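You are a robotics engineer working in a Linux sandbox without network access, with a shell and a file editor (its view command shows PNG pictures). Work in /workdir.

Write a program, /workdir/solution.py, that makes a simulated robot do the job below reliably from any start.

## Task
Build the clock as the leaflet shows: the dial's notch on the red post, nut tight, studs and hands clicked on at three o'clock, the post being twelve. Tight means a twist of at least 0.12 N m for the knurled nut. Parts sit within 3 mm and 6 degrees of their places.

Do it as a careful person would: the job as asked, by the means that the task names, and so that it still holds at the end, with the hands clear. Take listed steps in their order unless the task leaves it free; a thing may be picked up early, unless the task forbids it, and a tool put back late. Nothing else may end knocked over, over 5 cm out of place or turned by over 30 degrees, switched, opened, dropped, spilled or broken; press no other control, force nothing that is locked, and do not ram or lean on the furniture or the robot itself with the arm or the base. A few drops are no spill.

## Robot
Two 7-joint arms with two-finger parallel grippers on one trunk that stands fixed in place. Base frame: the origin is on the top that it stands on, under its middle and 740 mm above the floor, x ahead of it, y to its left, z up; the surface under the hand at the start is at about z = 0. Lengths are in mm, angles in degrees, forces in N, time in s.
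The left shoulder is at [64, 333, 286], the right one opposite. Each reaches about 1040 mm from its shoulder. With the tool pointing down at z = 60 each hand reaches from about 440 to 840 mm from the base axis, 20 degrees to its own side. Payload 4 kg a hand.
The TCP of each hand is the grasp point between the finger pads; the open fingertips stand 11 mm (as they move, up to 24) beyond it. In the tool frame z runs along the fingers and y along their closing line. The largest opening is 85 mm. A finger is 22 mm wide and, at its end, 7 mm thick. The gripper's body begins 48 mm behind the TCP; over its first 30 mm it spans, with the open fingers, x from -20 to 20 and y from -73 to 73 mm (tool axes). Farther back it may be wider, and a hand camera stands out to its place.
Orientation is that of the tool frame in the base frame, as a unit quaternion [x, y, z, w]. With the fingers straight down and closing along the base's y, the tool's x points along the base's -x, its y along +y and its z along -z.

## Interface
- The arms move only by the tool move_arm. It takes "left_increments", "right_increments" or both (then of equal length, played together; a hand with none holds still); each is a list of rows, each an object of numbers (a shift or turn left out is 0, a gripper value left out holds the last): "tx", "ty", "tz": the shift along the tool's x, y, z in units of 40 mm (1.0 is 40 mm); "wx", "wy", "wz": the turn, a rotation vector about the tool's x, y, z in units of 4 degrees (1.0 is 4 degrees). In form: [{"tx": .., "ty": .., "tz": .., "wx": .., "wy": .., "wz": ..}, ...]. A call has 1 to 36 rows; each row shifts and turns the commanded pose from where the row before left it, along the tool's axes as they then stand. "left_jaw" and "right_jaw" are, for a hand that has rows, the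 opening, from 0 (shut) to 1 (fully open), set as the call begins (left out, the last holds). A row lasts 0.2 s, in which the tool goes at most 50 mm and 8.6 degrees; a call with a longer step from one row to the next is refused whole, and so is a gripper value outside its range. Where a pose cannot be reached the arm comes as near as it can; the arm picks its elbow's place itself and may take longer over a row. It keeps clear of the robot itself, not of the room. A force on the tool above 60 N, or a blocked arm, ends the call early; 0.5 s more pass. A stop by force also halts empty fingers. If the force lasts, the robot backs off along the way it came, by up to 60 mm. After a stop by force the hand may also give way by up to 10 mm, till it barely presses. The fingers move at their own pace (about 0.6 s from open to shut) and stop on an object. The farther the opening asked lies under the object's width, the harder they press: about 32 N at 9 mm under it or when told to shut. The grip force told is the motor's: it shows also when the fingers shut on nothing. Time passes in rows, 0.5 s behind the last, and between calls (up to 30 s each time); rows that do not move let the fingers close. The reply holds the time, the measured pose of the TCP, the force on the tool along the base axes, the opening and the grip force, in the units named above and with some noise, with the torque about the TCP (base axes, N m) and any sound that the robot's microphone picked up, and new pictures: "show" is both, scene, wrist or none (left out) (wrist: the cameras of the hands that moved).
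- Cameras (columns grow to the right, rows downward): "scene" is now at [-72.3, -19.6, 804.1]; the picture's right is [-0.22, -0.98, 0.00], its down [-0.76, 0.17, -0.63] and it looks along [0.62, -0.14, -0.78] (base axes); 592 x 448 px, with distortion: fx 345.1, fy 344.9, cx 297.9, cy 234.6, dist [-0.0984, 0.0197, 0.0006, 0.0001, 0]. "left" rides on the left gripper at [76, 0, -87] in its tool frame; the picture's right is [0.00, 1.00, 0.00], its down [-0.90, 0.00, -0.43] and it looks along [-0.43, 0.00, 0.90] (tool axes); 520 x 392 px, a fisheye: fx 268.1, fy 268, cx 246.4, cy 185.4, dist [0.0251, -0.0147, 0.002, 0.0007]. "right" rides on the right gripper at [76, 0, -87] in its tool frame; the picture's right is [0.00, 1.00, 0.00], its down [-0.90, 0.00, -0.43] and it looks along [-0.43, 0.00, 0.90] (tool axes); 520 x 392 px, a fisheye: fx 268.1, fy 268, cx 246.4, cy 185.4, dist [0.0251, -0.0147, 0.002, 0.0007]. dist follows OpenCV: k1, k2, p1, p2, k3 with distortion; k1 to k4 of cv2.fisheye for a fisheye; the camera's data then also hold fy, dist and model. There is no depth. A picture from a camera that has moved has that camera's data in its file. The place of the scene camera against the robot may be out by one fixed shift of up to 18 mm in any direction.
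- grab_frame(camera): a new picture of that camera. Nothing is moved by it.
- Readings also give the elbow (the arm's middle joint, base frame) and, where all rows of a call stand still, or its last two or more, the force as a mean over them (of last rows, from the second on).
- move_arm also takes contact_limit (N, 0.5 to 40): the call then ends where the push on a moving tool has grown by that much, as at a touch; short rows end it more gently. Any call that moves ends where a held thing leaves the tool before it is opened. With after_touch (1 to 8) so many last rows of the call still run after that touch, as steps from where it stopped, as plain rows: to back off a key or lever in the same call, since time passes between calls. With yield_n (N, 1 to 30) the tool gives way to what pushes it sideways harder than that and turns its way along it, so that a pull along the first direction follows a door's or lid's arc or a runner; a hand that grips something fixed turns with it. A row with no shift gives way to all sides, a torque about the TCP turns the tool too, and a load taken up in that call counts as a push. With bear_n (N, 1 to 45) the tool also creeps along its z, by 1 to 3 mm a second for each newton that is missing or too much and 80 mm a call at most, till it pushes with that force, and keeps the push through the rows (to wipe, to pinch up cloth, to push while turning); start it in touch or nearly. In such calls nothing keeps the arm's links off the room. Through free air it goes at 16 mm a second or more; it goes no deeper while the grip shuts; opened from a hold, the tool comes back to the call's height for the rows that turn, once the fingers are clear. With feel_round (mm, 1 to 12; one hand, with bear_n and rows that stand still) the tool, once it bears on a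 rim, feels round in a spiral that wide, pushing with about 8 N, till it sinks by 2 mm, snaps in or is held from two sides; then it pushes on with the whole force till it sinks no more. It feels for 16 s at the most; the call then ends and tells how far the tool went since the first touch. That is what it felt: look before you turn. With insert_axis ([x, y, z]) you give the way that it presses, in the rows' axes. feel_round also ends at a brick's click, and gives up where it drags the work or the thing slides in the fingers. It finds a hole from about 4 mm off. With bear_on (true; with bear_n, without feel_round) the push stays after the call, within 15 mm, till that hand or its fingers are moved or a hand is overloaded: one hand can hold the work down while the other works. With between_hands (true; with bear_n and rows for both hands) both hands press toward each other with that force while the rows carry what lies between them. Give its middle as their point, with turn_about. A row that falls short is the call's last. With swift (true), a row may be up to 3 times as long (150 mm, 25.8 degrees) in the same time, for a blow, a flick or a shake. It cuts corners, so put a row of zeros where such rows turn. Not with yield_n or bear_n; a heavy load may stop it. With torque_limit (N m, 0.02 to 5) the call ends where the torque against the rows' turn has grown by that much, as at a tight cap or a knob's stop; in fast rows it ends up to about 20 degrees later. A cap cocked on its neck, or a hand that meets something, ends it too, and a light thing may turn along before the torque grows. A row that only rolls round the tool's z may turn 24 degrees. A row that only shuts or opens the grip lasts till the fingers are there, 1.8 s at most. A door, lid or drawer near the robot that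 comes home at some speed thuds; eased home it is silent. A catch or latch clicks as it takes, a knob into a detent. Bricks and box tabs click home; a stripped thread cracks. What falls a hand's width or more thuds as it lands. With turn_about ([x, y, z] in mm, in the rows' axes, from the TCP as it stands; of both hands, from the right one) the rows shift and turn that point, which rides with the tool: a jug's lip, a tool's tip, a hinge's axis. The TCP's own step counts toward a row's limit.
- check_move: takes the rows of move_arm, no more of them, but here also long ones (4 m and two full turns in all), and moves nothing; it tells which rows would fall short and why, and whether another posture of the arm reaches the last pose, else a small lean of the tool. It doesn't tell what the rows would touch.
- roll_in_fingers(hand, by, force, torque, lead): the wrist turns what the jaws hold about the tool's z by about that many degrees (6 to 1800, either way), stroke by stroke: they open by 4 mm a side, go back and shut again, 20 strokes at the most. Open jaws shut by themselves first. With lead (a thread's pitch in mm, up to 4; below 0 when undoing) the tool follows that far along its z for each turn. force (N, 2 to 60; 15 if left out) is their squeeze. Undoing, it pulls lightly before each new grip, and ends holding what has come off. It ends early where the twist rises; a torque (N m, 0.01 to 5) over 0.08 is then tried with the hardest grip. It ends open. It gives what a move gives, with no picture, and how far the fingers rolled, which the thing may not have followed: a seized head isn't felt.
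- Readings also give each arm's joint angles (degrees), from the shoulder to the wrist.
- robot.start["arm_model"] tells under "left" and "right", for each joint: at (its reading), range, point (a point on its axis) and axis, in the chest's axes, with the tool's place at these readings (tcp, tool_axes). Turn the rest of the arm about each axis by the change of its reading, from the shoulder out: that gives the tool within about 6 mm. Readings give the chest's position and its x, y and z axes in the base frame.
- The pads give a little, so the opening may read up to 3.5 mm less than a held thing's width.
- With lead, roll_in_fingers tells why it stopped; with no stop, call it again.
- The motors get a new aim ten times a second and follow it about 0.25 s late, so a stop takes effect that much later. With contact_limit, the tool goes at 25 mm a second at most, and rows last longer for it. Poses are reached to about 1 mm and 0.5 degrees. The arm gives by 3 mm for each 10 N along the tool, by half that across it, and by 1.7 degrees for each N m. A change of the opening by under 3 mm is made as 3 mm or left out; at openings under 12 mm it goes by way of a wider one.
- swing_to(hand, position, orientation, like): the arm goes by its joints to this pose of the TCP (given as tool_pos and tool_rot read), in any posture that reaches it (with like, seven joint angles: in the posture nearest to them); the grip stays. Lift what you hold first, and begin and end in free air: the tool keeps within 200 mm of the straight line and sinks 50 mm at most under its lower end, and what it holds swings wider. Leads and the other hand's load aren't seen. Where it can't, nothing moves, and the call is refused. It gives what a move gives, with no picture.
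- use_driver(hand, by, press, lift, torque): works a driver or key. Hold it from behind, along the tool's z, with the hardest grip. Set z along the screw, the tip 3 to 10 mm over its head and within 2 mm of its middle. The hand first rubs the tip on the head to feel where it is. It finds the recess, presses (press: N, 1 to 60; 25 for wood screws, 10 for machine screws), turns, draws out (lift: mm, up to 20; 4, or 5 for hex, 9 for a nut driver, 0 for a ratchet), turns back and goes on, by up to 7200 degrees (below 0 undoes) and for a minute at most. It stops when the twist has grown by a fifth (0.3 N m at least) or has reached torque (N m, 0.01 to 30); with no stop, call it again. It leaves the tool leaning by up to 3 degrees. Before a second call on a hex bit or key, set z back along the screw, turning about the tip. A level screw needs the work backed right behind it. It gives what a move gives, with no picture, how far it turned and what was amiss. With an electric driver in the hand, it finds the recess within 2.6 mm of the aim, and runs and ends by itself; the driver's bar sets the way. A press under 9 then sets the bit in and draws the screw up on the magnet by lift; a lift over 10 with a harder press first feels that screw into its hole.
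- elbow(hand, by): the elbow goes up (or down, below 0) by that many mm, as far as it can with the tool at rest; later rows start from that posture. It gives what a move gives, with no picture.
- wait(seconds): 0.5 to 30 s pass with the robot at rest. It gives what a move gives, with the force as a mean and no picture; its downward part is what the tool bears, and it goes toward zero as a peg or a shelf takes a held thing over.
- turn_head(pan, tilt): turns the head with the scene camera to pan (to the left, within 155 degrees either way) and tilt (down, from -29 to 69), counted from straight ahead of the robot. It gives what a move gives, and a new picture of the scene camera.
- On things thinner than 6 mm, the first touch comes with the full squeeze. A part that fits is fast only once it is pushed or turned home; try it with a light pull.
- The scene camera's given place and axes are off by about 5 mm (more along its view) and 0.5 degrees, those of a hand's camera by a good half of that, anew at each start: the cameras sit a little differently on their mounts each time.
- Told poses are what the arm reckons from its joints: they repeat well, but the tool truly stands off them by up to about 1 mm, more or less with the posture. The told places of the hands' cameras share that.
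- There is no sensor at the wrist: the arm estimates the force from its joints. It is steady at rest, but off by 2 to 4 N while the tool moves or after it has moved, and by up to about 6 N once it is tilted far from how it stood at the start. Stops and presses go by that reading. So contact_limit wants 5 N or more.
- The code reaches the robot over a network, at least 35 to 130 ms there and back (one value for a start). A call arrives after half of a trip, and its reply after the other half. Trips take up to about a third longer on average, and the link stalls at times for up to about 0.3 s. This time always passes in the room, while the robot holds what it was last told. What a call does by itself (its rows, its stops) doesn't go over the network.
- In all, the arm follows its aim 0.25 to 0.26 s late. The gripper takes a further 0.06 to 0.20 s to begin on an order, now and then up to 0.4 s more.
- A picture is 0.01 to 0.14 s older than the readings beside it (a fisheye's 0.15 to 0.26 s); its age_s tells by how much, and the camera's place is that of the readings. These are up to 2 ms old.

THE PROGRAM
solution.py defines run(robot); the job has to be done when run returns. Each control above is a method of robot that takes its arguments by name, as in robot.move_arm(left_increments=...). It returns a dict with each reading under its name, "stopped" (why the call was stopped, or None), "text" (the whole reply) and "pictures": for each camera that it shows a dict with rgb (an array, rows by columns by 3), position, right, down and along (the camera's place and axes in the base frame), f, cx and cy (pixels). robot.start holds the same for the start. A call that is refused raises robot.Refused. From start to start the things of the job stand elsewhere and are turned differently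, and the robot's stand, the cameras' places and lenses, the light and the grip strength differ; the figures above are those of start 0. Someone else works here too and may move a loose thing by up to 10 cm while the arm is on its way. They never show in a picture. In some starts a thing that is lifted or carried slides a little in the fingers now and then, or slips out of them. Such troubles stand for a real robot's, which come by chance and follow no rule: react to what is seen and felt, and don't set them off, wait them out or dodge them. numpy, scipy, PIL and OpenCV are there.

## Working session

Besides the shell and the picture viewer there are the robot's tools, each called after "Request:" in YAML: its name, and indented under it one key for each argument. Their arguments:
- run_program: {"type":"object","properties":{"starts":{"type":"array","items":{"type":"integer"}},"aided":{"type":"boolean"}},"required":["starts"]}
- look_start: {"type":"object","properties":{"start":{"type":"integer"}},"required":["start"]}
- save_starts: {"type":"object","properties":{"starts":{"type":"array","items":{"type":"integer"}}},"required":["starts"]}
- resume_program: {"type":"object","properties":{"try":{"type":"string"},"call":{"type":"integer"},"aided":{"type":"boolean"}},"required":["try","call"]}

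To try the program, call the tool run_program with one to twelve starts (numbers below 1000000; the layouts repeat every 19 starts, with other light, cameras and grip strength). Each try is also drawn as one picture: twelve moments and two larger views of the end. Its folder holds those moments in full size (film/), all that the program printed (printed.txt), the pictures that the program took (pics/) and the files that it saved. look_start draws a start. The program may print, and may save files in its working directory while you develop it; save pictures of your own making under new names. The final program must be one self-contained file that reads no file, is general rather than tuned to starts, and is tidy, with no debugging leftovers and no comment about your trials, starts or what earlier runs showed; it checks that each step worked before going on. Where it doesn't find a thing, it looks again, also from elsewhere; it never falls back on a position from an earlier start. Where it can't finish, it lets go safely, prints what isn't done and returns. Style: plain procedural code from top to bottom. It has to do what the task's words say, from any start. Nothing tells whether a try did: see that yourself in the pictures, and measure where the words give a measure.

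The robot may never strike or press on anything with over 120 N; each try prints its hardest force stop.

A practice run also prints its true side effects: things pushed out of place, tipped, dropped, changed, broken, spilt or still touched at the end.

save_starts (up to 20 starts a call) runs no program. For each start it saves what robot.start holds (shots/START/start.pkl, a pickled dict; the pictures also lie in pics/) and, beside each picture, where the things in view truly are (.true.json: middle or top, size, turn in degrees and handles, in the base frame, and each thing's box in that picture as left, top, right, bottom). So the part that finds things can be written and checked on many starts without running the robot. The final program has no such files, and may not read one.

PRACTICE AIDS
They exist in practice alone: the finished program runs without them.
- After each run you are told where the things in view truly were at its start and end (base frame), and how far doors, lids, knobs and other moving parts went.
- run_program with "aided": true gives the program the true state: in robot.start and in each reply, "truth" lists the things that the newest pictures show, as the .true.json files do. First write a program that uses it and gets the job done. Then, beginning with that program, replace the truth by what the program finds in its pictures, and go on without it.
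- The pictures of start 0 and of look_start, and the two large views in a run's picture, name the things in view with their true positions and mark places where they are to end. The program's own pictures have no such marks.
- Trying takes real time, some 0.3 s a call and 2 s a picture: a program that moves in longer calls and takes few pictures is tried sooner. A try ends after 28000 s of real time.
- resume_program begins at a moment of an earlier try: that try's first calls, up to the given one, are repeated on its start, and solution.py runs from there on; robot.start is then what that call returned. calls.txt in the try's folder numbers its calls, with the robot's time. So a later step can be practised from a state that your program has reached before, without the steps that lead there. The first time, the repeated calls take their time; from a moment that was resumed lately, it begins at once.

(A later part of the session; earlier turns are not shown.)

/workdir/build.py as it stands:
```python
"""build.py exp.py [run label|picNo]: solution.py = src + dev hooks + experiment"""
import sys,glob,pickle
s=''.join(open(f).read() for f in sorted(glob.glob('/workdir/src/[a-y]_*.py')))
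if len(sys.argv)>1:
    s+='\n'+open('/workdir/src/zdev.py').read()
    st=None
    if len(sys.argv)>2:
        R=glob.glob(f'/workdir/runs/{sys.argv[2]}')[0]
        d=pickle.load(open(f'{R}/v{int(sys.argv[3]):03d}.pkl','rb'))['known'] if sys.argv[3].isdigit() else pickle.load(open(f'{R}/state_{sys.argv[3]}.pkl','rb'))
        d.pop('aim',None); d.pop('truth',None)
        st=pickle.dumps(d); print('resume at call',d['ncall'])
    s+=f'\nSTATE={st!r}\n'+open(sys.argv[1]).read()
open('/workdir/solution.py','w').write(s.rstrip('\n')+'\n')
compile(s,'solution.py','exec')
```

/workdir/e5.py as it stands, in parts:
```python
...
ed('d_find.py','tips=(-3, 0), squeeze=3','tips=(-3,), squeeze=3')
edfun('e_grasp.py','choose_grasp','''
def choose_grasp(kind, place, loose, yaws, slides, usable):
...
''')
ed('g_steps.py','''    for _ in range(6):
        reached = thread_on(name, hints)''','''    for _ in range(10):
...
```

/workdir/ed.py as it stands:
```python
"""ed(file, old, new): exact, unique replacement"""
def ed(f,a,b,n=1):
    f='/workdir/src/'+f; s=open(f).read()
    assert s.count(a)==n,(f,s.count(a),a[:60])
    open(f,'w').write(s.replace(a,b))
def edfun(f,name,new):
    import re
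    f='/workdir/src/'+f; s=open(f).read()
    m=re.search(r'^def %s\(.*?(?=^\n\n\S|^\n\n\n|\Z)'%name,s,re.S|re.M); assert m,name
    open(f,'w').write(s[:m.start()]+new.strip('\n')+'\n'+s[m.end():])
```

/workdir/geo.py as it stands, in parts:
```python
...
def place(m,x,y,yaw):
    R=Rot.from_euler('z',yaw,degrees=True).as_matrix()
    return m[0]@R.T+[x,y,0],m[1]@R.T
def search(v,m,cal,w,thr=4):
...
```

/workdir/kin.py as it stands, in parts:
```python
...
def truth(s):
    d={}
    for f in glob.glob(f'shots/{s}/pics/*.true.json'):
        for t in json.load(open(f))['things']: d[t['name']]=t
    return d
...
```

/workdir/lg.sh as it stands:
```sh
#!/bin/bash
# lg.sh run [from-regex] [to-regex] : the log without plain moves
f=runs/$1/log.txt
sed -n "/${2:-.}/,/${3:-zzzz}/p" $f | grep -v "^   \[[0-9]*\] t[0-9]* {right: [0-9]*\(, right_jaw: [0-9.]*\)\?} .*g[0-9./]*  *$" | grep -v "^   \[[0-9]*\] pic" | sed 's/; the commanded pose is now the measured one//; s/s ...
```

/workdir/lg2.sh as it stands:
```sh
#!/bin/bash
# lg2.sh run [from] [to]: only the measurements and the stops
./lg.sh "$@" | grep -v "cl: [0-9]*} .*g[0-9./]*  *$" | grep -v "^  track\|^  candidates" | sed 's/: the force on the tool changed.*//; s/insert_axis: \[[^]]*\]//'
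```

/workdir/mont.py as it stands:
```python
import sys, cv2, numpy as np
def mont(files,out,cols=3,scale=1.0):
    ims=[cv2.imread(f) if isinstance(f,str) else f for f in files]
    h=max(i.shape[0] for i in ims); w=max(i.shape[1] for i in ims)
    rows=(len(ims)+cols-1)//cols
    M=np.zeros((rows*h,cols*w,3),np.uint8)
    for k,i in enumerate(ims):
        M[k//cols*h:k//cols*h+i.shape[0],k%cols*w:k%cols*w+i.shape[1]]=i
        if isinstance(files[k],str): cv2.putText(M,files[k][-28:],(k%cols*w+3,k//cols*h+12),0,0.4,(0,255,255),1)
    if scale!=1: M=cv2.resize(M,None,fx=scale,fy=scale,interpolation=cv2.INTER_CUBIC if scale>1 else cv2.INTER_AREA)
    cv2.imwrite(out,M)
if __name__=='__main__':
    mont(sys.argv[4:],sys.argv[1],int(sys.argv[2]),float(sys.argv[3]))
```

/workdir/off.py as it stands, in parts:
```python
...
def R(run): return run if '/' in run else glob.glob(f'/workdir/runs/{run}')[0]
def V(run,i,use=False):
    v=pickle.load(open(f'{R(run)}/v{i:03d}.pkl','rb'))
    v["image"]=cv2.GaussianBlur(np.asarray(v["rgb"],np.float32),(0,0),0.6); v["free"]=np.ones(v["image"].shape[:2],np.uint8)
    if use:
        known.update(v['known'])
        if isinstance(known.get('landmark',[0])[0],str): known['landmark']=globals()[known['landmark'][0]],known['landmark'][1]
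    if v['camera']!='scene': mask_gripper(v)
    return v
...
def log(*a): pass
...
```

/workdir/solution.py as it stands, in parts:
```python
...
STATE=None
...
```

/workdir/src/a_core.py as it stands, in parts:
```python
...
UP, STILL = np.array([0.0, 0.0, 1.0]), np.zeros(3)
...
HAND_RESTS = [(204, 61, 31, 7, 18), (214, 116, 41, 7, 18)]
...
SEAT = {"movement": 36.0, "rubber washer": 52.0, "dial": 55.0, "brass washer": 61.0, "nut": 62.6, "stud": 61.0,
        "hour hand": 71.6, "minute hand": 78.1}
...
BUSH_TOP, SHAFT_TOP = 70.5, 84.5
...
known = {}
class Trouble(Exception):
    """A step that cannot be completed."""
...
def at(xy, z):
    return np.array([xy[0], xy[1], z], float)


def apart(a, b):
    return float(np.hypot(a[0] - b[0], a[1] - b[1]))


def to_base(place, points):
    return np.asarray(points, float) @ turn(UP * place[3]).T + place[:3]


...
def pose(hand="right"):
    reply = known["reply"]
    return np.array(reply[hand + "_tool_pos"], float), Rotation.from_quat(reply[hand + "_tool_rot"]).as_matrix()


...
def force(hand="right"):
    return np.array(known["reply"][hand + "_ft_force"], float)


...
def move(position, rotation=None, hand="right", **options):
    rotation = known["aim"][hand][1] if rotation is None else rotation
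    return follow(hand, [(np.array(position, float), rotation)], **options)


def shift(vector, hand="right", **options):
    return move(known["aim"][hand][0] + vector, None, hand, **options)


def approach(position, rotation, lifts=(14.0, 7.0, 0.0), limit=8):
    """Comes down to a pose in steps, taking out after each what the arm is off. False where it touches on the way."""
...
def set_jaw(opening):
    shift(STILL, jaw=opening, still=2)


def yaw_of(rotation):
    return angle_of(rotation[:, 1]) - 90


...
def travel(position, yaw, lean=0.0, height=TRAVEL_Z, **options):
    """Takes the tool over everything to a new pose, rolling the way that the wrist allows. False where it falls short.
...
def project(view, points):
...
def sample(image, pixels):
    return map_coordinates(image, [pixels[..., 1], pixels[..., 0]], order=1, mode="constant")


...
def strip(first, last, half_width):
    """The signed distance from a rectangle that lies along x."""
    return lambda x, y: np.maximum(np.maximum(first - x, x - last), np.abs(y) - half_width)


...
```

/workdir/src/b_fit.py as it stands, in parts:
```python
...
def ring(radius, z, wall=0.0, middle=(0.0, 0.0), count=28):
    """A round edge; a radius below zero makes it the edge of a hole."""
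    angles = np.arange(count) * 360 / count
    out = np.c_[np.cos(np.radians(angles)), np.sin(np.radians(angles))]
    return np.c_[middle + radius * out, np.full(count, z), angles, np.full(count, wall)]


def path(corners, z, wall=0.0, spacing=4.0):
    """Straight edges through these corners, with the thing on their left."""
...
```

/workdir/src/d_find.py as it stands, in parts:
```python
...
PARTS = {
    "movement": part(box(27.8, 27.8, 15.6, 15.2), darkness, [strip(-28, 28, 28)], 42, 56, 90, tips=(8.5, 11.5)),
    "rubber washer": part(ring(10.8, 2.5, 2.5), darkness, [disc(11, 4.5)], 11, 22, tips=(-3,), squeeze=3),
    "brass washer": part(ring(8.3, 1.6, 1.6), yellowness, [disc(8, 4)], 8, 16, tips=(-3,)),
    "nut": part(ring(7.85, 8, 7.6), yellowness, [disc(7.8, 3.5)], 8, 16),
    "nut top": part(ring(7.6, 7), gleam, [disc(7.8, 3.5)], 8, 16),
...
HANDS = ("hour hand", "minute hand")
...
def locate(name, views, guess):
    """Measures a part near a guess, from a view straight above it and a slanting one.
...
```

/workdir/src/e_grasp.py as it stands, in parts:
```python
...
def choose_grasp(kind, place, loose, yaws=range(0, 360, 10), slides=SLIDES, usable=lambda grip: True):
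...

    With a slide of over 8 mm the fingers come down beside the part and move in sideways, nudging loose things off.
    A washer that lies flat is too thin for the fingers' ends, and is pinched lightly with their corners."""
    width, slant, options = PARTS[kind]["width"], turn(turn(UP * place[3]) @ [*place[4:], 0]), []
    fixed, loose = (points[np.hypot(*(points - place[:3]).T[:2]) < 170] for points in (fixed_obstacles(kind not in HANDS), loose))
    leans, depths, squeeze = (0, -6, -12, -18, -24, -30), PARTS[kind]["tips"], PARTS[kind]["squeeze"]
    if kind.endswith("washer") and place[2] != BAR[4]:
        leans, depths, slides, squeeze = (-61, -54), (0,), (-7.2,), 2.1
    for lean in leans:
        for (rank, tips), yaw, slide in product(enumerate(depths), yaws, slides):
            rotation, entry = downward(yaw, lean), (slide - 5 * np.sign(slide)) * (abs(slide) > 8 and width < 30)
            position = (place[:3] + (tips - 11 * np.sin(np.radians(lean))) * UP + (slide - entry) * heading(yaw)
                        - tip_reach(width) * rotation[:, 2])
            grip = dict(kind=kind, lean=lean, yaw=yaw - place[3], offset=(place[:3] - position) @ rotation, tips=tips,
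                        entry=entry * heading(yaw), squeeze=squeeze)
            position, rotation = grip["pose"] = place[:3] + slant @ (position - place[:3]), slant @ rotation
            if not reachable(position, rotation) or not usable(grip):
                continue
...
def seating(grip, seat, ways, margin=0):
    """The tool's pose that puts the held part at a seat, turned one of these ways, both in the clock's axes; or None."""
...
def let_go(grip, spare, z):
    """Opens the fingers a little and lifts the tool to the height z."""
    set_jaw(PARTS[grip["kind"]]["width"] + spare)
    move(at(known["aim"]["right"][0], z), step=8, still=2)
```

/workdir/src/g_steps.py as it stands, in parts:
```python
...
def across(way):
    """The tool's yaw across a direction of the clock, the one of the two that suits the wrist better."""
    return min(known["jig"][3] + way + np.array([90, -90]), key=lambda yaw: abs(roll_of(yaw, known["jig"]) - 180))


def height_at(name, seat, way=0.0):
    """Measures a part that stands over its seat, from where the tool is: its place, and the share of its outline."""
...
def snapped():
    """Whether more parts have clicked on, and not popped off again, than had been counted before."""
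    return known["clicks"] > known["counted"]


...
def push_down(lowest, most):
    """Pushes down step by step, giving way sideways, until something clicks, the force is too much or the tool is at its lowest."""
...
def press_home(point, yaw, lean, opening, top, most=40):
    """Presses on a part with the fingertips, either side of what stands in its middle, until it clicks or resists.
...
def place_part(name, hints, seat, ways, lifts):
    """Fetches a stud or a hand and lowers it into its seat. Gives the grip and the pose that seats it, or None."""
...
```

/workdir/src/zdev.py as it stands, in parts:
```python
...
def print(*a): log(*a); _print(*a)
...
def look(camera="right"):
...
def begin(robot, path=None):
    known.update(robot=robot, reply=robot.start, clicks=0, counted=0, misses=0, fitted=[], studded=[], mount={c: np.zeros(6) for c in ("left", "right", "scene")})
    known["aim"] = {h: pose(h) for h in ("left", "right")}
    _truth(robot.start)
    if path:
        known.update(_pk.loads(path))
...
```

```bash
cd /workdir && sed -n '/mark hour/,$p' runs/044_start86/log.txt | grep -v "candid" | cut -c1-140 | tail -24; tail -5 runs/044_start86/truth.txt | sed 's/:.*hour hand/: hour hand/'; echo; for r in runs/03[69]_start* runs/044_start*; do awk -v r=${r##*start} '/mark studs/{s=1; printf "%s: ",r} s && /in hand|felt to|height|pressed to|pushed to/{ if($1=="height"){gsub(/[][]/," "); printf "H%.1f ",$7} else if($1=="felt") printf "F "; else if($1=="pressed") printf "P%s ",substr($NF,1,1); else if($1=="pushed") printf "p%s ",substr($NF,1,1); else {gsub(/[][]/," "); printf "i%.1f ",$6}} /mark hour/{printf "| "} END{print ""}' $r/log.txt; done
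```

```text
   [386] pic 84 right ['carry_aside', 'bring_over']
  in hand minute hand [0.39 1.05] 0.6382978723404256 true 24.8300665228406
   [387] t700 {right: 6} p[607.1, -349.0, 125.5] e[-0.1 -0.2  0.5] F[2.6, -1.6, 1.7] g11.6/27.7  
   [388] pic 85 right ['bring_over', 'fetch']
  track [-0.08 -0.14  0.    0.06] 0.9587628865979382
   [389] t700 {right: 1} p[607.3, -349.4, 117.7] e[ 0.2 -0.6 -0. ] F[2.6, -2.1, 1.2] g11.6/27.6  
   [390] t702 {right: 3, cl: 5} p[607.4, -349.2, 111.7] e[ 0.4 -0.7 -0.5] F[1.9, -1.5, 1.5] g11.6/28.4  
   [391] t703 {right: 3, cl: 5} p[607.3, -348.6, 105.4] e[ 0.4 -0.3 -0.2] F[0.7, -1.4, 1.7] g11.6/27.3  
  lowered to [0.16 0.24 2.1 ]
   [392] t704 {right: 2} p[607.5, -348.2, 104.3] e[0.6 0.1 1.2] F[0.6, -1.9, 3.6] g11.6/27.8  
   [393] t705 {right: 2} p[607.4, -348.2, 104.2] e[0.5 0.1 3.6] F[0.6, -1.8, 6.9] g11.6/28.1  
   [394] t706 {right: 2} p[607.7, -348.2, 104.1] e[0.8 0.2 6. ] F[-0.8, -1.9, 11.9] g11.6/28.0  
   [395] t707 {right: 2} p[607.7, -348.3, 104.0] e[1.1 0.2 8.4] F[-2.2, -1.9, 15.3] g11.6/28.0  
   [396] t708 {right: 2} p[607.6, -348.8, 102.9] e[ 1.4 -0.2  9.8] F[-2.3, -2.0, 18.0] g11.6/27.4  {'heard': 'snap'}
  pushed to [ 0.46  0.04 -0.4 ] [-2.3 -2.  18. ] True
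   [397] t710 {right: 3, right_jaw: 0.26} p[607.3, -349.0, 102.9] e[ 1.1 -0.4  9.8] F[0.5, -1.0, 1.6] g21.6/0.0  
   [398] t712 {right: 7} p[606.4, -348.8, 129.7] e[ 0.2 -0.2 -0.3] F[0.9, -0.9, 1.5] g21.6/0.0  
   [399] pic 86 right ['height_at', 'fit_hand']
  track [-0.13 -0.01  0.   -0.31] 0.8648648648648649
  height minute hand [ 0.18 -0.44 -1.65  9.53] 0.7297297297297297
== mark minute_hand call 399
all done
   [400] t712 {right: 1} p[606.3, -348.8, 129.5] e[-0.1  0.  -0.2] F[0.8, -1.0, 1.4] g21.6/0.0  
   [401] t714 {right: 8, right_jaw: 1.0} p[481.5, -192.2, 279.5] e[-0.7  0.3 -0.5] F[0.8, -1.9, 1.3] g85.2/0.0  
pic 82: hour hand [597.0, -340.0, 74.0] y137.0 t0; minute hand [391.0, -265.0, 21.0] y45.0 t0
pic 83: hour hand [597.0, -340.0, 74.0] y137.0 t0; minute hand [391.0, -265.0, 21.0] y45.0 t0
pic 84: hour hand [597.0, -340.0, 74.0] y137.0 t0; minute hand [432.0, -315.0, 102.0] y144.0 t0
pic 85: hour hand [597.0, -340.0, 74.0] y137.0 t0; minute hand [594.0, -370.0, 103.0] y146.0 t1
pic 86: hour hand [597.0, -340.0, 74.0] y137.0 t0; minute hand [594.0, -370.0, 81.0] y145.0 t0

62: i0.0 F pF i0.0 H-5.8 i-0.1 pF i0.0 H-0.2 PT i0.0 H0.1 | i-6.8 pT i0.0 H0.2 
63: i-0.8 F pF i0.0 H0.8 PT i0.0 H0.8 | i1.0 pT i0.0 H-0.4 
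64: i0.6 F pF i0.0 H-0.9 PT i0.0 H-0.8 | i-0.0 F pT i0.0 H-0.2 
65: i0.3 pT i0.0 H-1.1 | i0.5 F pT i0.0 H-0.6 
67: i0.5 pT i0.0 H0.6 | i9.7 F pT i0.0 H-0.9 
68: i-0.5 F pF i0.0 H1.5 PT i0.0 H1.6 | i0.6 pT i0.0 H0.1 
69: i0.7 F pT i0.0 H-1.4 | i-0.1 F pT i0.0 H-3.4 
70: i-0.1 pF i0.0 H0.1 PT i0.0 H0.4 | i0.9 pT i0.0 H-0.1 
71: i0.9 F pT i0.0 H-0.2 | i-1.6 pT i0.0 H0.9 
72: i-1.7 F pF i0.0 H-0.9 PT i0.0 H-0.8 | i-0.4 F pT i0.0 H0.8 
73: i-0.3 F pF i0.0 H-0.1 PT i0.0 H-0.4 | i-0.6 pT i0.0 H-0.2 
76: i1.1 pF i0.0 H-0.8 PT i0.0 H-1.1 | i1.9 pT i0.0 H-1.4 
78: i1.4 pT i0.0 H-2.1 | i-0.7 pT i0.0 H0.8 
83: i-0.1 F pT i0.0 H-0.0 | i0.1 pT i0.0 H-0.1 
84: i1.1 pF i0.0 H-0.8 PT i0.0 H-0.7 | i0.2 pT i0.0 H-0.4 
86: i-0.7 pF i0.0 H1.4 PT i0.0 H1.6 | i1.1 pT i0.0 H9.5 
87: i-0.4 F pF i0.0 H1.5 PT i0.0 H1.3 | i-2.1 F pT i0.0 H-0.5 

89: i0.1 F pF i0.0 H0.8 PT i0.0 H0.3 | i-0.4 F pT i0.0 H-6.5 
90: i-0.8 pF i0.0 H1.2 PT i0.0 H1.6 | i-0.1 pT i0.0 H-0.1 
91: 
92: i1.4 pF i0.0 H-1.1 PT i0.0 H-1.3 | i-0.3 pT i0.0 H0.5 
93: i-0.0 F pT i0.0 H0.6 | i-0.2 F pT i0.0 H0.8 
94: i0.5 F pT i0.0 H0.6 | i0.4 pT i0.0 H-0.9 
95: i-0.1 F pT i0.0 H0.9 | i0.1 F pT i0.0 H-4.7 
```

```bash
cd /workdir && cat > t6.py <<'EOF'
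exec(open("off.py").read())
import re
ims=[]
for run in ('044_start86','036_start67','036_start62','044_start89'):
    L=open(R(run)+'/log.txt').read(); L=L[L.index('mark hour_hand'):]
    n=int(re.findall(r"pic (\d+) right \['carry_aside'",L)[0])
    for i in (n,n+1):
        v=V(run,i,True); ims.append(cv2.resize(v['rgb'][90:310,170:320,::-1],None,fx=2.5,fy=2.5,interpolation=cv2.INTER_CUBIC))
mont(ims[0::2]+ims[1::2],'v/m.png',4)
EOF
python t6.py
```

```text
(no output)
```

View /workdir/v/m.png

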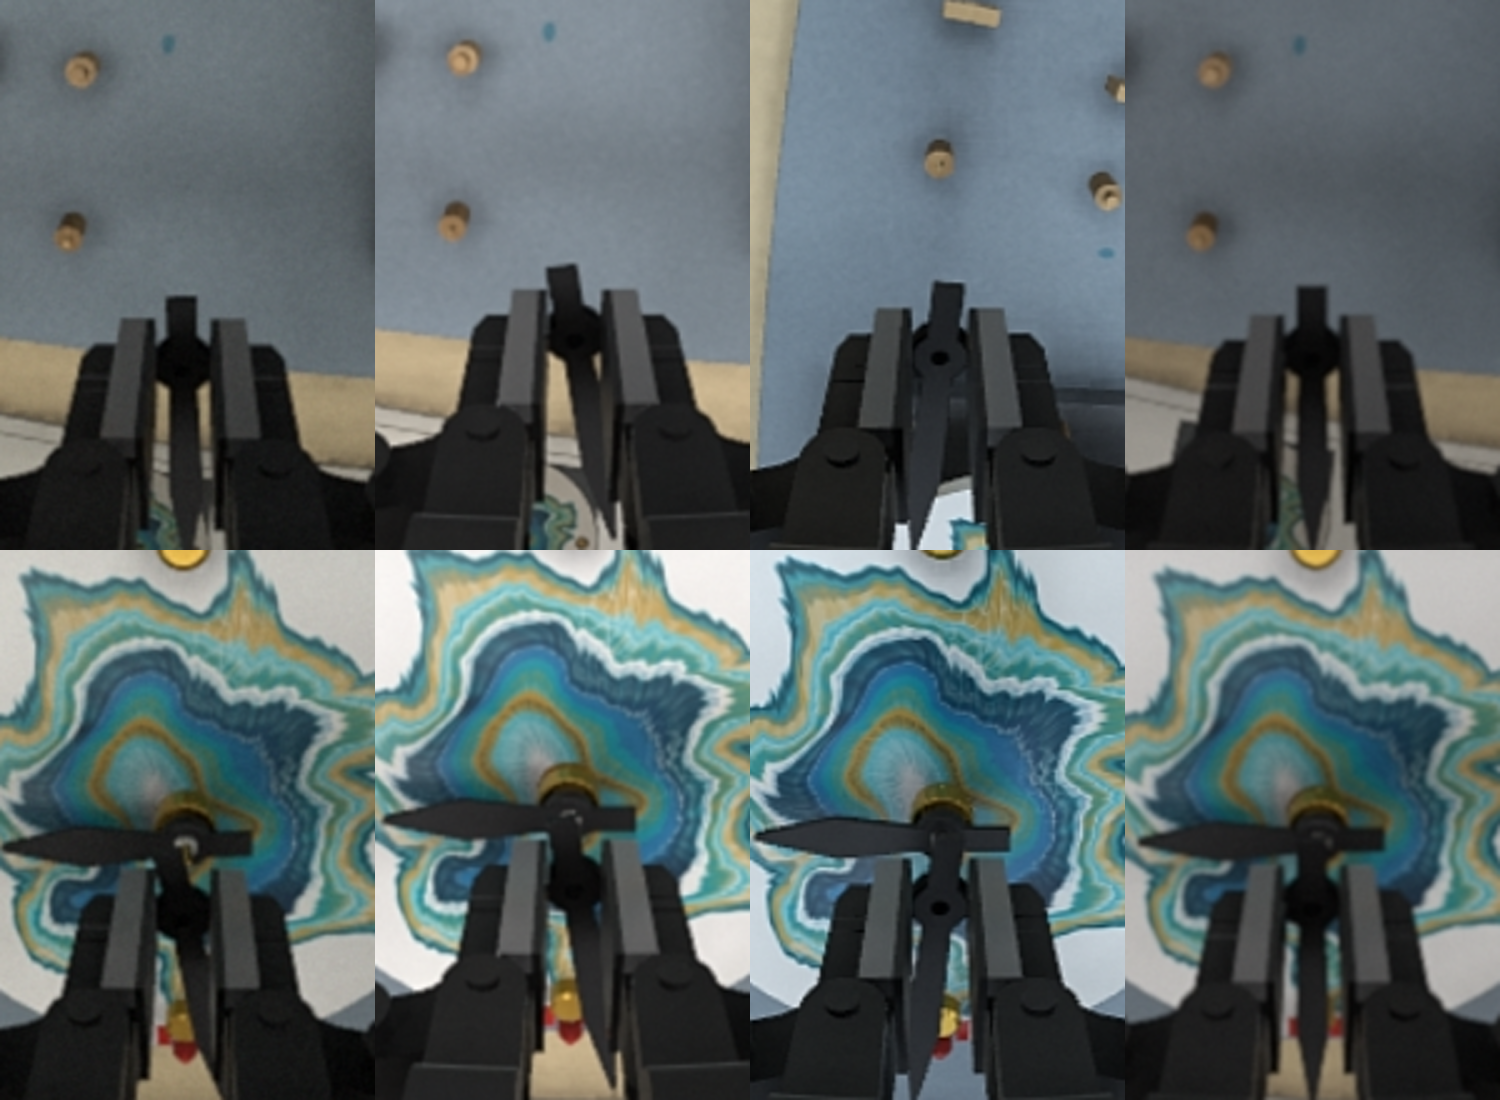

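```bash
cd /workdir && python - <<'EOF'
from ed import *
edfun('g_steps.py','fit_hand','''
def turn_hand(grip, seat, way, error):
    """Takes a hand that sits on the shaft by its hub, and turns it back by what it is off."""
    position, rotation = seating(dict(grip, offset=grip["offset"] * UP), seat, [way], -15)
    travel(at(position, 130), yaw_of(rotation) + error[3], jaw=22)
    approach(position + 1.5 * UP, known["aim"]["right"][1], limit=6)
    set_jaw(PARTS[grip["kind"]]["width"] - 3)
    move(known["aim"]["right"][0], rotation, swing=3, still=1)
    let_go(grip, 10, 130)


def set_hand(grip, seat, way):
    """Turns a hand that sits loose on the shaft to its hour, and presses it home. False where it doesn't click."""
    presses = 0
    for _ in range(7):
        error, share = height_at(grip["kind"], seat, way)
        if snapped():
            return True
        if share < 0.4 or error[2] > 4 or presses == 2:
            break
        if abs(error[3]) > 2.5:
            turn_hand(grip, seat, way, error)
        else:
            presses += 1
            press_home(known["jig"], across(way), 0, 14, seat[2] + 5.5)
    return False


def fit_hand(name):
    hints, seat, way = [], [0, 0, SEAT[name]], -90 if name == "hour hand" else 0
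    for _ in range(6):
        placed = place_part(name, hints, seat, [way], np.array([SHAFT_TOP + 8, SHAFT_TOP + 2.5, SEAT[name] + 2]) - SEAT[name] - 2)
        if placed is None:
            continue
        grip, position, _ = placed
        push_down(position[2] - 1.5, 3)
        log("  pushed to", pose()[0] - position, force(), snapped())
        let_go(grip, 10, 130)
        if set_hand(grip, seat, way):
            return
        hints[:] = [to_base(known["jig"], seat)]
    raise Trouble("the %s isn't clicked on" % name)
''')
EOF
cat > x4.py <<'EOF'
_sh=set_hand
def set_hand(grip, seat, way):
    e,s=height_at(grip['kind'],seat,way)
    turn_hand(grip,seat,way,e+[0,0,0,-8])
    ok=_sh(grip,seat,way)
    log('RESULT',ok)
    e,s=height_at(grip['kind'],seat,way)
    turn_hand(grip,seat,way,e+[0,0,0,-8])
    e,s=height_at(grip['kind'],seat,way); log('after turning a snapped hand',e)
    position, rotation = seating(dict(grip, offset=grip["offset"] * UP), seat, [way], -15)
    travel(at(position, 130), yaw_of(rotation)+e[3], jaw=22); approach(position, known['aim']['right'][1], limit=6); set_jaw(0)
    for i in range(8): shift(2.5*UP,still=1)
    look()
    return True
def run(robot):
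    begin(robot,STATE); known['clicks']=5
    fit_hand('minute hand')
EOF
python build.py x4.py 044_start86 hour_hand
```

```text
resume at call 370
```

Request:
resume_program:
  try: "044_start86"
  call: 370
  aided: true

```text
start 86: the program crashed; ended at 807 s after 77 calls; force stops 0; side effects: none; picture: runs/045_start86/film.png
truly, at the start (base frame, mm): clock jig middle [604.0, -355.0, 38.0], turned 135.0 degrees; clock movement middle [336.0, -87.0, 30.0], turned 33.0 degrees; rubber washer middle [515.0, -96.0, 17.0], turned 135.0 degrees; poured dial middle [768.0, -509.0, 39.0], turned 100.0 degrees; brass washer middle [480.0, -61.0, 17.0], turned 135.0 degrees; knurled nut middle [520.0, -280.0, 10.0], turned 27.0 degrees; hour stud middle [505.0, -135.0, 13.0], turned -108.0 degrees; hour stud middle [421.0, -164.0, 13.0], turned -153.0 degrees; hour stud middle [497.0, -60.0, 13.0], turned -43.0 degrees; hour stud middle [453.0, -75.0, 13.0], turned 38.0 degrees; hour hand middle [436.0, -233.0, 21.0], turned 135.0 degrees; minute hand middle [391.0, -266.0, 21.0], turned 45.0 degrees; leaflet middle [374.0, -532.0, 133.0], turned 131.0 degrees; clock work board middle [624.0, -334.0, 18.0], turned 135.0 degrees
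truly, at the end (base frame, mm): clock jig middle [604.0, -354.0, 38.0], turned 135.0 degrees; clock movement middle [608.0, -351.0, 60.0], turned -135.0 degrees; rubber washer middle [608.0, -351.0, 54.0], turned 23.0 degrees; poured dial middle [608.0, -351.0, 58.0], turned 135.0 degrees; brass washer middle [608.0, -351.0, 62.0], turned -11.0 degrees; knurled nut middle [608.0, -351.0, 66.0], turned 47.0 degrees; hour stud middle [559.0, -400.0, 62.0], turned -102.0 degrees; hour stud middle [657.0, -399.0, 62.0], turned -57.0 degrees; hour stud middle [656.0, -302.0, 62.0], turned 130.0 degrees; hour stud middle [559.0, -302.0, 62.0], turned -56.0 degrees; hour hand middle [598.0, -341.0, 74.0], turned 137.0 degrees; minute hand middle [496.0, -334.0, 16.0], turned 166.0 degrees; clock work board middle [624.0, -334.0, 18.0], turned 135.0 degrees; leaflet middle [374.0, -532.0, 133.0], turned 131.0 degrees
Traceback (most recent call last):
  File "solution.py", line 1658, in run
    fit_hand('minute hand')
    ~~~~~~~~^^^^^^^^^^^^^^^
  File "solution.py", line 1474, in fit_hand
    raise Trouble("the %s isn't clicked on" % name)
<run_path>.Trouble: the minute hand isn't clicked on
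```

```bash
cd /workdir; r=$(ls -d runs/045*); W=150 ./lg2.sh ${r#runs/}; tail -12 $r/log.txt | cut -c1-150; sed 's/:.*minute hand/: /' $r/truth.txt | tr '\n' ';'
```

```text
  found minute hand [ 407.52 -281.75   16.45  135.01    0.     -1.14] 0.9210526315789473
  grasp {'lean': 0, 'yaw': 0.0, 'offset': [0.0, 0.0, 25.5], 'tips': 1.2, 'entry': [-0.0, 0.0, 0.0], 'squeeze': 9, 'room': 50.0, 'opening': 22} -224.99
  last look [ 0.54 -0.06  0.   -0.    0.    0.  ] 0.8596491228070176
  in hand minute hand [-0.18  1.18] 0.6170212765957447 true 23.70905772771799
   [387] t699 {right: 6} p[566.9, -336.1, 124.2] e[-40.   12.9  -0.8] F[1.6, -0.6, 0.7] g2.8/0.2 STOP4: the held thing left the tool {'heard': 'thud'}
  found hour hand [ 543.95 -287.86   81.52   43.36    0.     21.72] 0.25
  found hour hand [ 585.21 -385.76   56.8     3.75    0.      2.43] 0.3333333333333333
  found minute hand [ 503.11 -312.56    7.17  251.24    0.    -11.69] 0.8333333333333334
  grasp {'lean': -30, 'yaw': 180.0, 'offset': [-3.3, -0.0, 30.1], 'tips': 1.2, 'entry': [0.0, 0.0, 0.0], 'squeeze': 9, 'room': -14.0, 'opening': 16.5}
  last look [-0.75  0.17  0.    0.37  0.    0.  ] 0.8076923076923077
   [405] t727 {right: 4, cl: 6} p[508.7, -296.4, 52.0] e[ 0.8 -0.2 13.3] F[1.1, 0.4, 4.0] g16.4/0.0 STOP3
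  found minute hand [ 502.98 -312.66    7.68  251.21    0.    -15.5 ] 0.8070175438596491
  grasp {'lean': -30, 'yaw': 180.0, 'offset': [-3.3, -0.0, 30.1], 'tips': 1.2, 'entry': [0.0, 0.0, 0.0], 'squeeze': 9, 'room': -13.3, 'opening': 16.5}
  last look [-0.27  0.36  0.    0.09  0.    0.  ] 0.8695652173913043
   [415] t750 {right: 4, cl: 6} p[508.6, -293.0, 48.1] e[-0.7  3.1  8.5] F[1.8, -0.3, 3.2] g16.4/0.0 STOP3
  found minute hand [ 502.59 -311.61    6.68  250.86    0.     -9.82] 0.8070175438596491
  grasp {'lean': -30, 'yaw': 180.0, 'offset': [-3.3, 0.0, 30.1], 'tips': 1.2, 'entry': [0.0, 0.0, 0.0], 'squeeze': 9, 'room': -13.7, 'opening': 16.5} 
  last look [-0.08 -0.7   0.    0.65  0.    0.  ] 0.82
   [425] t765 {right: 4, cl: 6} p[508.6, -295.1, 50.3] e[ 0.8  2.4 11.4] F[2.3, 0.8, 3.9] g16.8/0.0 STOP3
  found minute hand [ 502.38 -312.37    6.35  251.26    0.    -12.25] 0.6491228070175439
  grasp {'lean': -30, 'yaw': 180.0, 'offset': [-3.4, -0.0, 30.1], 'tips': 1.2, 'entry': [0.0, 0.0, 0.0], 'squeeze': 9, 'room': -13.5, 'opening': 16.5}
  last look [0.29 0.12 0.   0.03 0.   0.  ] 0.7916666666666666
   [435] t781 {right: 4, cl: 6} p[508.9, -295.6, 51.3] e[ 1.5  0.4 13.6] F[2.4, 1.0, 2.6] g16.4/0.1 STOP3
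  found minute hand [ 503.01 -312.48    8.19  251.04    0.    -15.41] 0.7894736842105263
  grasp {'lean': -30, 'yaw': 180.0, 'offset': [-3.4, 0.0, 30.1], 'tips': 1.2, 'entry': [0.0, 0.0, 0.0], 'squeeze': 9, 'room': -13.1, 'opening': 16.5} 
  last look [-0.38 -0.12  0.    0.15  0.    0.  ] 0.9038461538461539
   [445] t804 {right: 3, cl: 6} p[508.4, -293.0, 48.4] e[-0.5  3.7  8.1] F[0.0, 2.3, 2.3] g16.4/0.0 STOP3
   [439] pic 102 right ['close_views', 'find']
   [440] t792 {right: 4} p[502.5, -312.4, 120.2] e[ 0.1 -0.   0.2] F[1.3, -1.5, 0.7] g85.2/0.0  
   [441] pic 103 right ['close_views', 'find']
  found minute hand [ 503.01 -312.48    8.19  251.04    0.    -15.41] 0.7894736842105263
  grasp {'lean': -30, 'yaw': 180.0, 'offset': [-3.4, 0.0, 30.1], 'tips': 1.2, 'entry': [0.0, 0.0, 0.0], 'squeeze': 9, 'room': -13.1, 'opening': 16.5} 
   [442] t802 {right: 32, right_jaw: 0.19} p[509.2, -295.0, 65.5] e[ 0.2 -0.  -0.1] F[2.1, -1.3, 1.8] g16.8/0.0  
   [443] pic 104 right ['pick_up', 'fetch']
  last look [-0.38 -0.12  0.    0.15  0.    0.  ] 0.9038461538461539
   [444] t803 {right: 2} p[508.8, -292.7, 47.9] e[-0.   2.3  0.3] F[-0.5, 2.2, 4.6] g16.4/0.1  
   [445] t804 {right: 3, cl: 6} p[508.4, -293.0, 48.4] e[-0.5  3.7  8.1] F[0.0, 2.3, 2.3] g16.4/0.0 stopped in row 3 (right hand): the force on the to
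   [446] t805 {right: 3, right_jaw: 0.19} p[508.5, -293.2, 48.3] e[ 0.1 -0.2 -0.1] F[-0.5, 2.7, 1.7] g16.4/0.1  
   [447] t806 {right: 5} p[508.7, -294.7, 82.7] e[ 0.3 -1.7  0.3] F[2.8, -0.1, 1.8] g16.8/0.0  
pic 80:  [391.0, -265.0, 21.0] y45.0 t0;pic 81:  [391.0, -265.0, 21.0] y45.0 t0;pic 82:  [391.0, -265.0, 21.0] y45.0 t0;pic 83:  [391.0, -265.0, 21.0] y45.0 t0;pic 84:  [432.0, -315.0, 102.0] y144.0 t0;pic 85:  [496.0, -334.0, 16.0] y166.0 t25;pic 86:  [496.0, -334.0, 16.0] y166.0 t25;pic 87:  [496.0, -334.0, 16.0] y166.0 t25;pic 88:  [496.0, -334.0, 16.0] y166.0 t25;pic 89:  [496.0, -334.0, 16.0] y166.0 t25;pic 90:  [496.0, -334.0, 16.0] y166.0 t25;pic 91:  [496.0, -334.0, 16.0] y166.0 t25;pic 92:  [496.0, -334.0, 16.0] y166.0 t25;pic 93:  [496.0, -334.0, 16.0] y166.0 t25;pic 94:  [496.0, -334.0, 16.0] y166.0 t25;pic 95:  [496.0, -334.0, 16.0] y166.0 t25;pic 96:  [496.0, -334.0, 16.0] y166.0 t25;pic 97:  [496.0, -334.0, 16.0] y166.0 t25;pic 98:  [496.0, -334.0, 16.0] y166.0 t25;pic 99:  [496.0, -334.0, 16.0] y166.0 t25;pic 100:  [496.0, -334.0, 16.0] y166.0 t25;pic 101:  [496.0, -334.0, 16.0] y166.0 t25;pic 102:  [496.0, -334.0, 16.0] y166.0 t25;pic 103:  [496.0, -334.0, 16.0] y166.0 t25;pic 104:  [496.0, -334.0, 16.0] y166.0 t25;
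```

```bash
cd /workdir && for r in runs/03[69]_start* runs/04[45]_start*; do awk -v r=${r##*runs/} 'BEGIN{printf "%s: ",r} /found (hour|minute)/{s=1} s && /right_jaw: 0.04/{on=1; printf "| "; for(i=1;i<=NF;i++) if($i~/^e\[/){z=$(i+2); }} on && /^   \[[0-9]*\] t/{for(i=1;i<=NF;i++) if($i~/^g[0-9]/){split($i,a,"/"); g=substr(a[1],2); if(g!=p) printf "%s ",g; p=g}} /lowered|left the/{on=0;p=""} END{print ""}' $r/log.txt | cut -c1-130; done; grep -n "pic 8[45]" -A3 runs/045_start86/log.txt | cut -c1-140| head; sed -n '/right_jaw: 0.04/,/in hand/p' runs/045_start86/log.txt | head -7 | cut -c1-140
```

```text
036_start62: | 12.0 | 12.0 | 12.0 
036_start63: | 11.9 | 11.9 
036_start64: | 12.1 | 12.1 
036_start65: | 12.2 | 12.2 
036_start67: | 12.1 | 12.1 11.6 
036_start68: | 11.9 | 11.9 
036_start69: | 11.9 | 11.9 
036_start70: | 11.9 | 11.9 
036_start71: | 12.0 | 12.0 
036_start72: | 12.1 | 12.1 
036_start73: | 11.9 | 11.9 
039_start76: | 11.9 | 11.9 
039_start78: | 12.1 | 12.1 
044_start83: | 12.1 | 12.1 
044_start84: | 12.0 | 12.0 
044_start86: | 12.0 | 12.0 11.6 
044_start87: | 12.0 | 12.0 85.3 22.4 | 12.0 
044_start88: 
044_start89: | 11.8 | 11.8 
044_start90: | 12.0 | 12.0 
044_start91: | 12.0 2.8 
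044_start92: | 12.1 | 12.1 
044_start93: | 12.0 | 12.0 
044_start94: | 12.1 | 12.1 
044_start95: | 12.1 | 12.1 
045_start86: | 12.0 2.8 
20:   [386] pic 84 right ['carry_aside', 'bring_over']
21-  in hand minute hand [-0.18  1.18] 0.6170212765957447 true 23.70905772771799
22-   [387] t699 {right: 6} p[566.9, -336.1, 124.2] e[-40.   12.9  -0.8] F[1.6, -0.6, 0.7] g2.8/0.2 stopped in row 4 (right hand): the held 
23-   [388] t701 {right: 4, right_jaw: 1.0} p[566.8, -335.7, 190.2] e[-0.1  0.4  0.2] F[1.8, -1.8, 0.3] g85.2/0.2  
24:   [389] pic 85 right ['look_out', 'guesses']
25-  candidates minute hand [(0.08, [84.0, 114.0, 10.0]), (0.07, [89.0, 38.0, 61.0]), (0.05, [-24.0, 47.0, 61.0]), (0.05, [69.0, 76.0, 61.0]
26-   [390] t704 {right: 5, right_jaw: 1.0} p[471.0, -339.7, 131.4] e[-0.4 -0.2  0.5] F[1.0, -0.4, 1.4] g85.2/0.1  
27-   [391] pic 86 right ['close_views', 'find']
   [382] t691 {right: 3, right_jaw: 0.04} p[407.7, -281.1, 43.2] e[ 0.3  0.7 -0.2] F[0.9, -1.1, 1.8] g12.0/27.7  
   [383] t693 {right: 5} p[408.2, -281.3, 77.9] e[0.8 0.5 0.5] F[1.2, -1.4, 1.3] g12.0/28.2  
   [384] t696 {right: 16} p[446.5, -294.1, 77.6] e[0.5 0.6 0.2] F[0.3, -0.7, 1.4] g12.0/28.5  
   [385] t698 {right: 5} p[444.8, -295.5, 124.7] e[-1.2 -0.8 -0.3] F[1.7, 0.0, 0.8] g12.0/28.3  
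   [386] pic 84 right ['carry_aside', 'bring_over']
  in hand minute hand [-0.18  1.18] 0.6170212765957447 true 23.70905772771799
```

```bash
cd /workdir && python - <<'EOF'
from ed import *
ed('e_grasp.py','''    for lean in leans:
        for (rank''','''    if kind in HANDS and place[2] == HAND_RESTS[0][4]:
        depths = (-1.5,)
    for lean in leans:
        for (rank''')
EOF
python build.py x4.py 044_start86 hour_hand
```

```text
resume at call 370
```

Request:
resume_program:
  try: "044_start86"
  call: 370
  aided: true

```text
start 86: the program ran to its end; ended at 770 s after 79 calls; force stops 0; side effects: clock minute is still touched; picture: runs/046_start86/film.png
truly, at the start (base frame, mm): clock jig middle [604.0, -355.0, 38.0], turned 135.0 degrees; clock movement middle [336.0, -87.0, 30.0], turned 33.0 degrees; rubber washer middle [515.0, -96.0, 17.0], turned 135.0 degrees; poured dial middle [768.0, -509.0, 39.0], turned 100.0 degrees; brass washer middle [480.0, -61.0, 17.0], turned 135.0 degrees; knurled nut middle [520.0, -280.0, 10.0], turned 27.0 degrees; hour stud middle [505.0, -135.0, 13.0], turned -108.0 degrees; hour stud middle [421.0, -164.0, 13.0], turned -153.0 degrees; hour stud middle [497.0, -60.0, 13.0], turned -43.0 degrees; hour stud middle [453.0, -75.0, 13.0], turned 38.0 degrees; hour hand middle [436.0, -233.0, 21.0], turned 135.0 degrees; minute hand middle [391.0, -266.0, 21.0], turned 45.0 degrees; leaflet middle [374.0, -532.0, 133.0], turned 131.0 degrees; clock work board middle [624.0, -334.0, 18.0], turned 135.0 degrees
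truly, at the end (base frame, mm): clock jig middle [604.0, -354.0, 38.0], turned 135.0 degrees; poured dial middle [607.0, -349.0, 77.0], turned 135.0 degrees; knurled nut middle [608.0, -350.0, 86.0], turned 48.0 degrees; hour stud middle [559.0, -399.0, 82.0], turned -102.0 degrees; hour stud middle [657.0, -398.0, 82.0], turned -57.0 degrees; hour stud middle [656.0, -300.0, 82.0], turned 131.0 degrees; hour stud middle [558.0, -301.0, 82.0], turned -56.0 degrees; hour hand middle [597.0, -340.0, 94.0], turned 137.0 degrees; minute hand middle [591.0, -367.0, 100.0], turned 137.0 degrees; clock work board middle [624.0, -334.0, 18.0], turned 135.0 degrees; leaflet middle [374.0, -532.0, 133.0], turned 131.0 degrees
```

```bash
cd /workdir; r=$(ls -d runs/046*); W=150 ./lg2.sh ${r#runs/} | head -40; tail -12 $r/log.txt | cut -c1-150; sed 's/:.*minute hand/: /' $r/truth.txt | tr '\n' ';' | cut -c1-900
```

```text
  found minute hand [ 407.48 -281.89   17.3   134.96    0.     -1.1 ] 0.9298245614035088
  grasp {'lean': 0, 'yaw': 0.0, 'offset': [0.0, 0.0, 22.8], 'tips': -1.5, 'entry': [-0.0, 0.0, 0.0], 'squeeze': 9, 'room': 50.0, 'opening': 22} -225.0
  last look [0.43 0.35 0.   0.04 0.   0.  ] 0.7719298245614035
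  in hand minute hand [-0.33 -0.09] 0.6382978723404256 true 23.793681950024375
  lowered to [0.57 0.3  2.2 ]
  pushed to [0.97 0.4  1.  ] [-1.1 -2.   8.9] False
  height minute hand [ 0.12 -0.41 -2.52 -0.06] 0.7017543859649122
  height minute hand [ 0.08 -0.27 -2.11  6.1 ] 0.6607142857142857
  height minute hand [ 0.12 -0.26 -2.76  1.75] 0.6491228070175439
   [422] t741 {right: 2} p[608.0, -347.9, 107.3] e[0.8 0.2 9.5] F[-2.5, -0.5, 18.0] g14.8/1.4  {'heard': 'snap'}
  pressed to [ 0.16  0.36 -0.58] [-2.5 -0.5 18. ] True
  height minute hand [ 0.    0.03 -0.71  2.06] 0.7142857142857143
RESULT True
  height minute hand [-0.01  0.04 -0.75  2.05] 0.7551020408163265
  height minute hand [ 0.04 -0.3  -1.42  1.94] 0.7017543859649122
after turning a snapped hand [ 0.04 -0.3  -1.42  1.94]
   [438] t760 {right: 3, cl: 6} p[608.6, -349.3, 107.8] e[ 0.4 -0.6 -0.1] F[0.6, -0.6, 0.9] g22.0/0.1  
   [439] t761 {right: 3, cl: 6} p[607.7, -348.2, 101.3] e[-0.2  0.2  0.5] F[1.3, -0.4, 1.5] g22.0/0.1  
   [440] t762 {right: 3, right_jaw: 0.0} p[607.7, -348.7, 101.5] e[-0.2 -0.3  0.7] F[1.3, -1.7, 1.2] g12.0/34.6  
   [441] t763 {right: 2} p[607.6, -348.5, 102.6] e[-0.3 -0.1 -0.7] F[1.7, -0.6, -1.4] g12.0/35.1  
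   [442] t764 {right: 2} p[607.5, -348.4, 105.6] e[-0.4 -0.  -0.2] F[1.2, -0.7, -1.5] g12.0/34.5  
   [443] t765 {right: 2} p[607.4, -348.4, 107.8] e[-0.5 -0.  -0.5] F[1.1, -1.0, -1.4] g12.0/35.1  
   [444] t766 {right: 2} p[607.3, -348.3, 110.1] e[-0.6  0.1 -0.7] F[1.0, -0.8, -0.7] g12.0/34.7  
   [445] t767 {right: 2} p[607.3, -348.5, 112.9] e[-0.6 -0.1 -0.4] F[1.4, -0.5, -0.6] g12.0/34.8  
   [446] t768 {right: 2} p[607.5, -348.3, 116.0] e[-0.4  0.1  0.2] F[0.7, -0.2, -0.7] g12.0/34.1  
   [447] t769 {right: 2} p[607.6, -348.4, 118.3] e[-0.3 -0.  -0. ] F[0.5, -0.6, -0.8] g12.0/34.5  
   [448] t770 {right: 2} p[607.6, -348.4, 120.9] e[-0.3 -0.   0.1] F[0.4, -0.6, -1.0] g12.0/35.0  
   [449] pic 92 right ['set_hand', 'fit_hand']
pic 80:  [391.0, -265.0, 21.0] y45.0 t0;pic 81:  [391.0, -265.0, 21.0] y45.0 t0;pic 82:  [391.0, -265.0, 21.0] y45.0 t0;pic 83:  [391.0, -265.0, 21.0] y45.0 t0;pic 84:  [431.0, -315.0, 104.0] y142.0 t1;pic 85:  [591.0, -366.0, 105.0] y136.0 t2;pic 86:  [591.0, -366.0, 80.0] y135.0 t5;pic 87:  [593.0, -368.0, 80.0] y141.0 t5;pic 88:  [592.0, -367.0, 80.0] y137.0 t5;pic 89:  [592.0, -367.0, 81.0] y137.0 t0;pic 90:  [592.0, -367.0, 81.0] y137.0 t0;pic 91:  [592.0, -367.0, 81.0] y138.0 t0;pic 92:  [591.0, -367.0, 100.0] y137.0 t0;
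```

```bash
cd /workdir && cat > s12.py <<'EOF'
exec(open("off.py").read())
import re,os
from multiprocessing import Pool
def truths(run):
    T={}
    for l in open(run+'/truth.txt'):
        n=int(l.split(':')[0][4:]); T[n]=[(m[0].strip(),np.array(eval(m[1])),float(m[2]),float(m[3])) for m in re.findall(r'([a-z ]+) (\[[^]]*\]) y(\S+) t([0-9.]+)',l.split(':',1)[1])]
    return T
def cases(run,pat):
    L=open(run+'/log.txt').read(); T=truths(run)
    for m in re.finditer(r"pic (\d+) right \['close_views', 'find'\]\n  found ([a-z -]+) \[([^]]*)\] (\S+)",L):
        if re.search(pat,m[2]): yield run,int(m[1]),m[2],np.array(m[3].split(),float),float(m[4]),T.get(int(m[1]),[])
def feat(c):
    run,n,kind,p,share,T=c
    T=[t for t in T if t[0]=='hour stud' and apart(t[1],p)<5]
    if not T: return None
    t=T[0]; vs=[V(run,n-1,True),V(run,n,True)]
    g,_=locate('stud',vs,p)
    def rings(layer,*radii):
        im=layer(vs[0]); return [sample(im,project(vs[0],to_base(g,ring(r,6)[:,:3]))) for r in radii]
    pin,head=rings(brightness,1.8,3.7)
    a,b=locate('stud',vs,g),locate('pin-up stud',vs,g)
    return run[-11:],n,kind,t[3],t[1][2],pin.mean()/head.mean(),head.std()/head.mean(),a[0][2],a[1],b[0][2],b[1]
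if __name__=='__main__':
    C=[c for run in sorted(glob.glob('/workdir/runs/0[234][0-9]_start*')) if os.path.exists(run+'/truth.txt') and os.path.exists(run+'/log.txt') and run[-13:]>'s/023' for c in cases(run,'stud')]
    print(len(C))
    with Pool(8) as p: F=[f for f in p.map(feat,C) if f]
    pickle.dump(F,open('v/studs.pkl','wb'))
    for lab,sel in (('up',lambda f:f[3]<20),('pin-up',lambda f:f[3]>160),('lying',lambda f:20<=f[3]<=160)):
        G=[f for f in F if sel(f)]; A=np.array([f[5:] for f in G]); A[:,2]-=[f[4] for f in G]; A[:,4]-=[f[4] for f in G]
        print(lab,len(G),{k:sum(f[2]==k for f in G) for k in ('stud','pin-up stud','lying stud')}); np.set_printoptions(precision=3)
        print(np.percentile(A,[0,5,50,95,100],axis=0))
        if lab=='up': print('centre z',sorted(set(f[4] for f in G)))
        if lab=='pin-up': print('centre z',sorted(set(f[4] for f in G)))
EOF
nproc; time python s12.py
```

```text
2
193
up 142 {'stud': 136, 'pin-up stud': 0, 'lying stud': 6}
[[ 0.96   0.002 -3.651  0.643 -6.692  0.321]
 [ 0.966  0.004 -3.354  0.732 -6.36   0.393]
 [ 0.982  0.008 -2.354  0.857 -5.43   0.464]
 [ 1.     0.029 -1.271  1.    -3.293  0.571]
 [ 1.015  0.038 -0.128  1.    -2.239  0.732]]
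centre z [np.float64(7.0), np.float64(13.0), np.float64(19.0), np.float64(64.0)]
pin-up 21 {'stud': 2, 'pin-up stud': 18, 'lying stud': 1}
[[ 0.861  0.007 -8.918  0.464 -8.959  0.446]
 [ 0.868  0.009 -6.982  0.482 -8.926  0.554]
 [ 0.891  0.015 -5.29   0.625 -7.904  0.696]
 [ 0.933  0.033 -4.346  0.75  -6.395  0.768]
 [ 0.938  0.044 -3.707  0.839 -5.682  0.768]]
centre z [np.float64(13.0), np.float64(68.0)]
lying 22 {'stud': 1, 'pin-up stud': 0, 'lying stud': 21}
[[  1.061   0.036  -7.932   0.357 -11.657   0.286]
 [  1.128   0.056  -7.739   0.36  -10.693   0.304]
 [  1.174   0.1    -6.282   0.491  -9.2     0.375]
 [  1.233   0.135  -2.277   0.553  -3.88    0.479]
 [  1.253   0.136  -2.202   0.571   0.533   0.589]]
real	0m12.424s
user	0m21.789s
sys	0m0.913s
```

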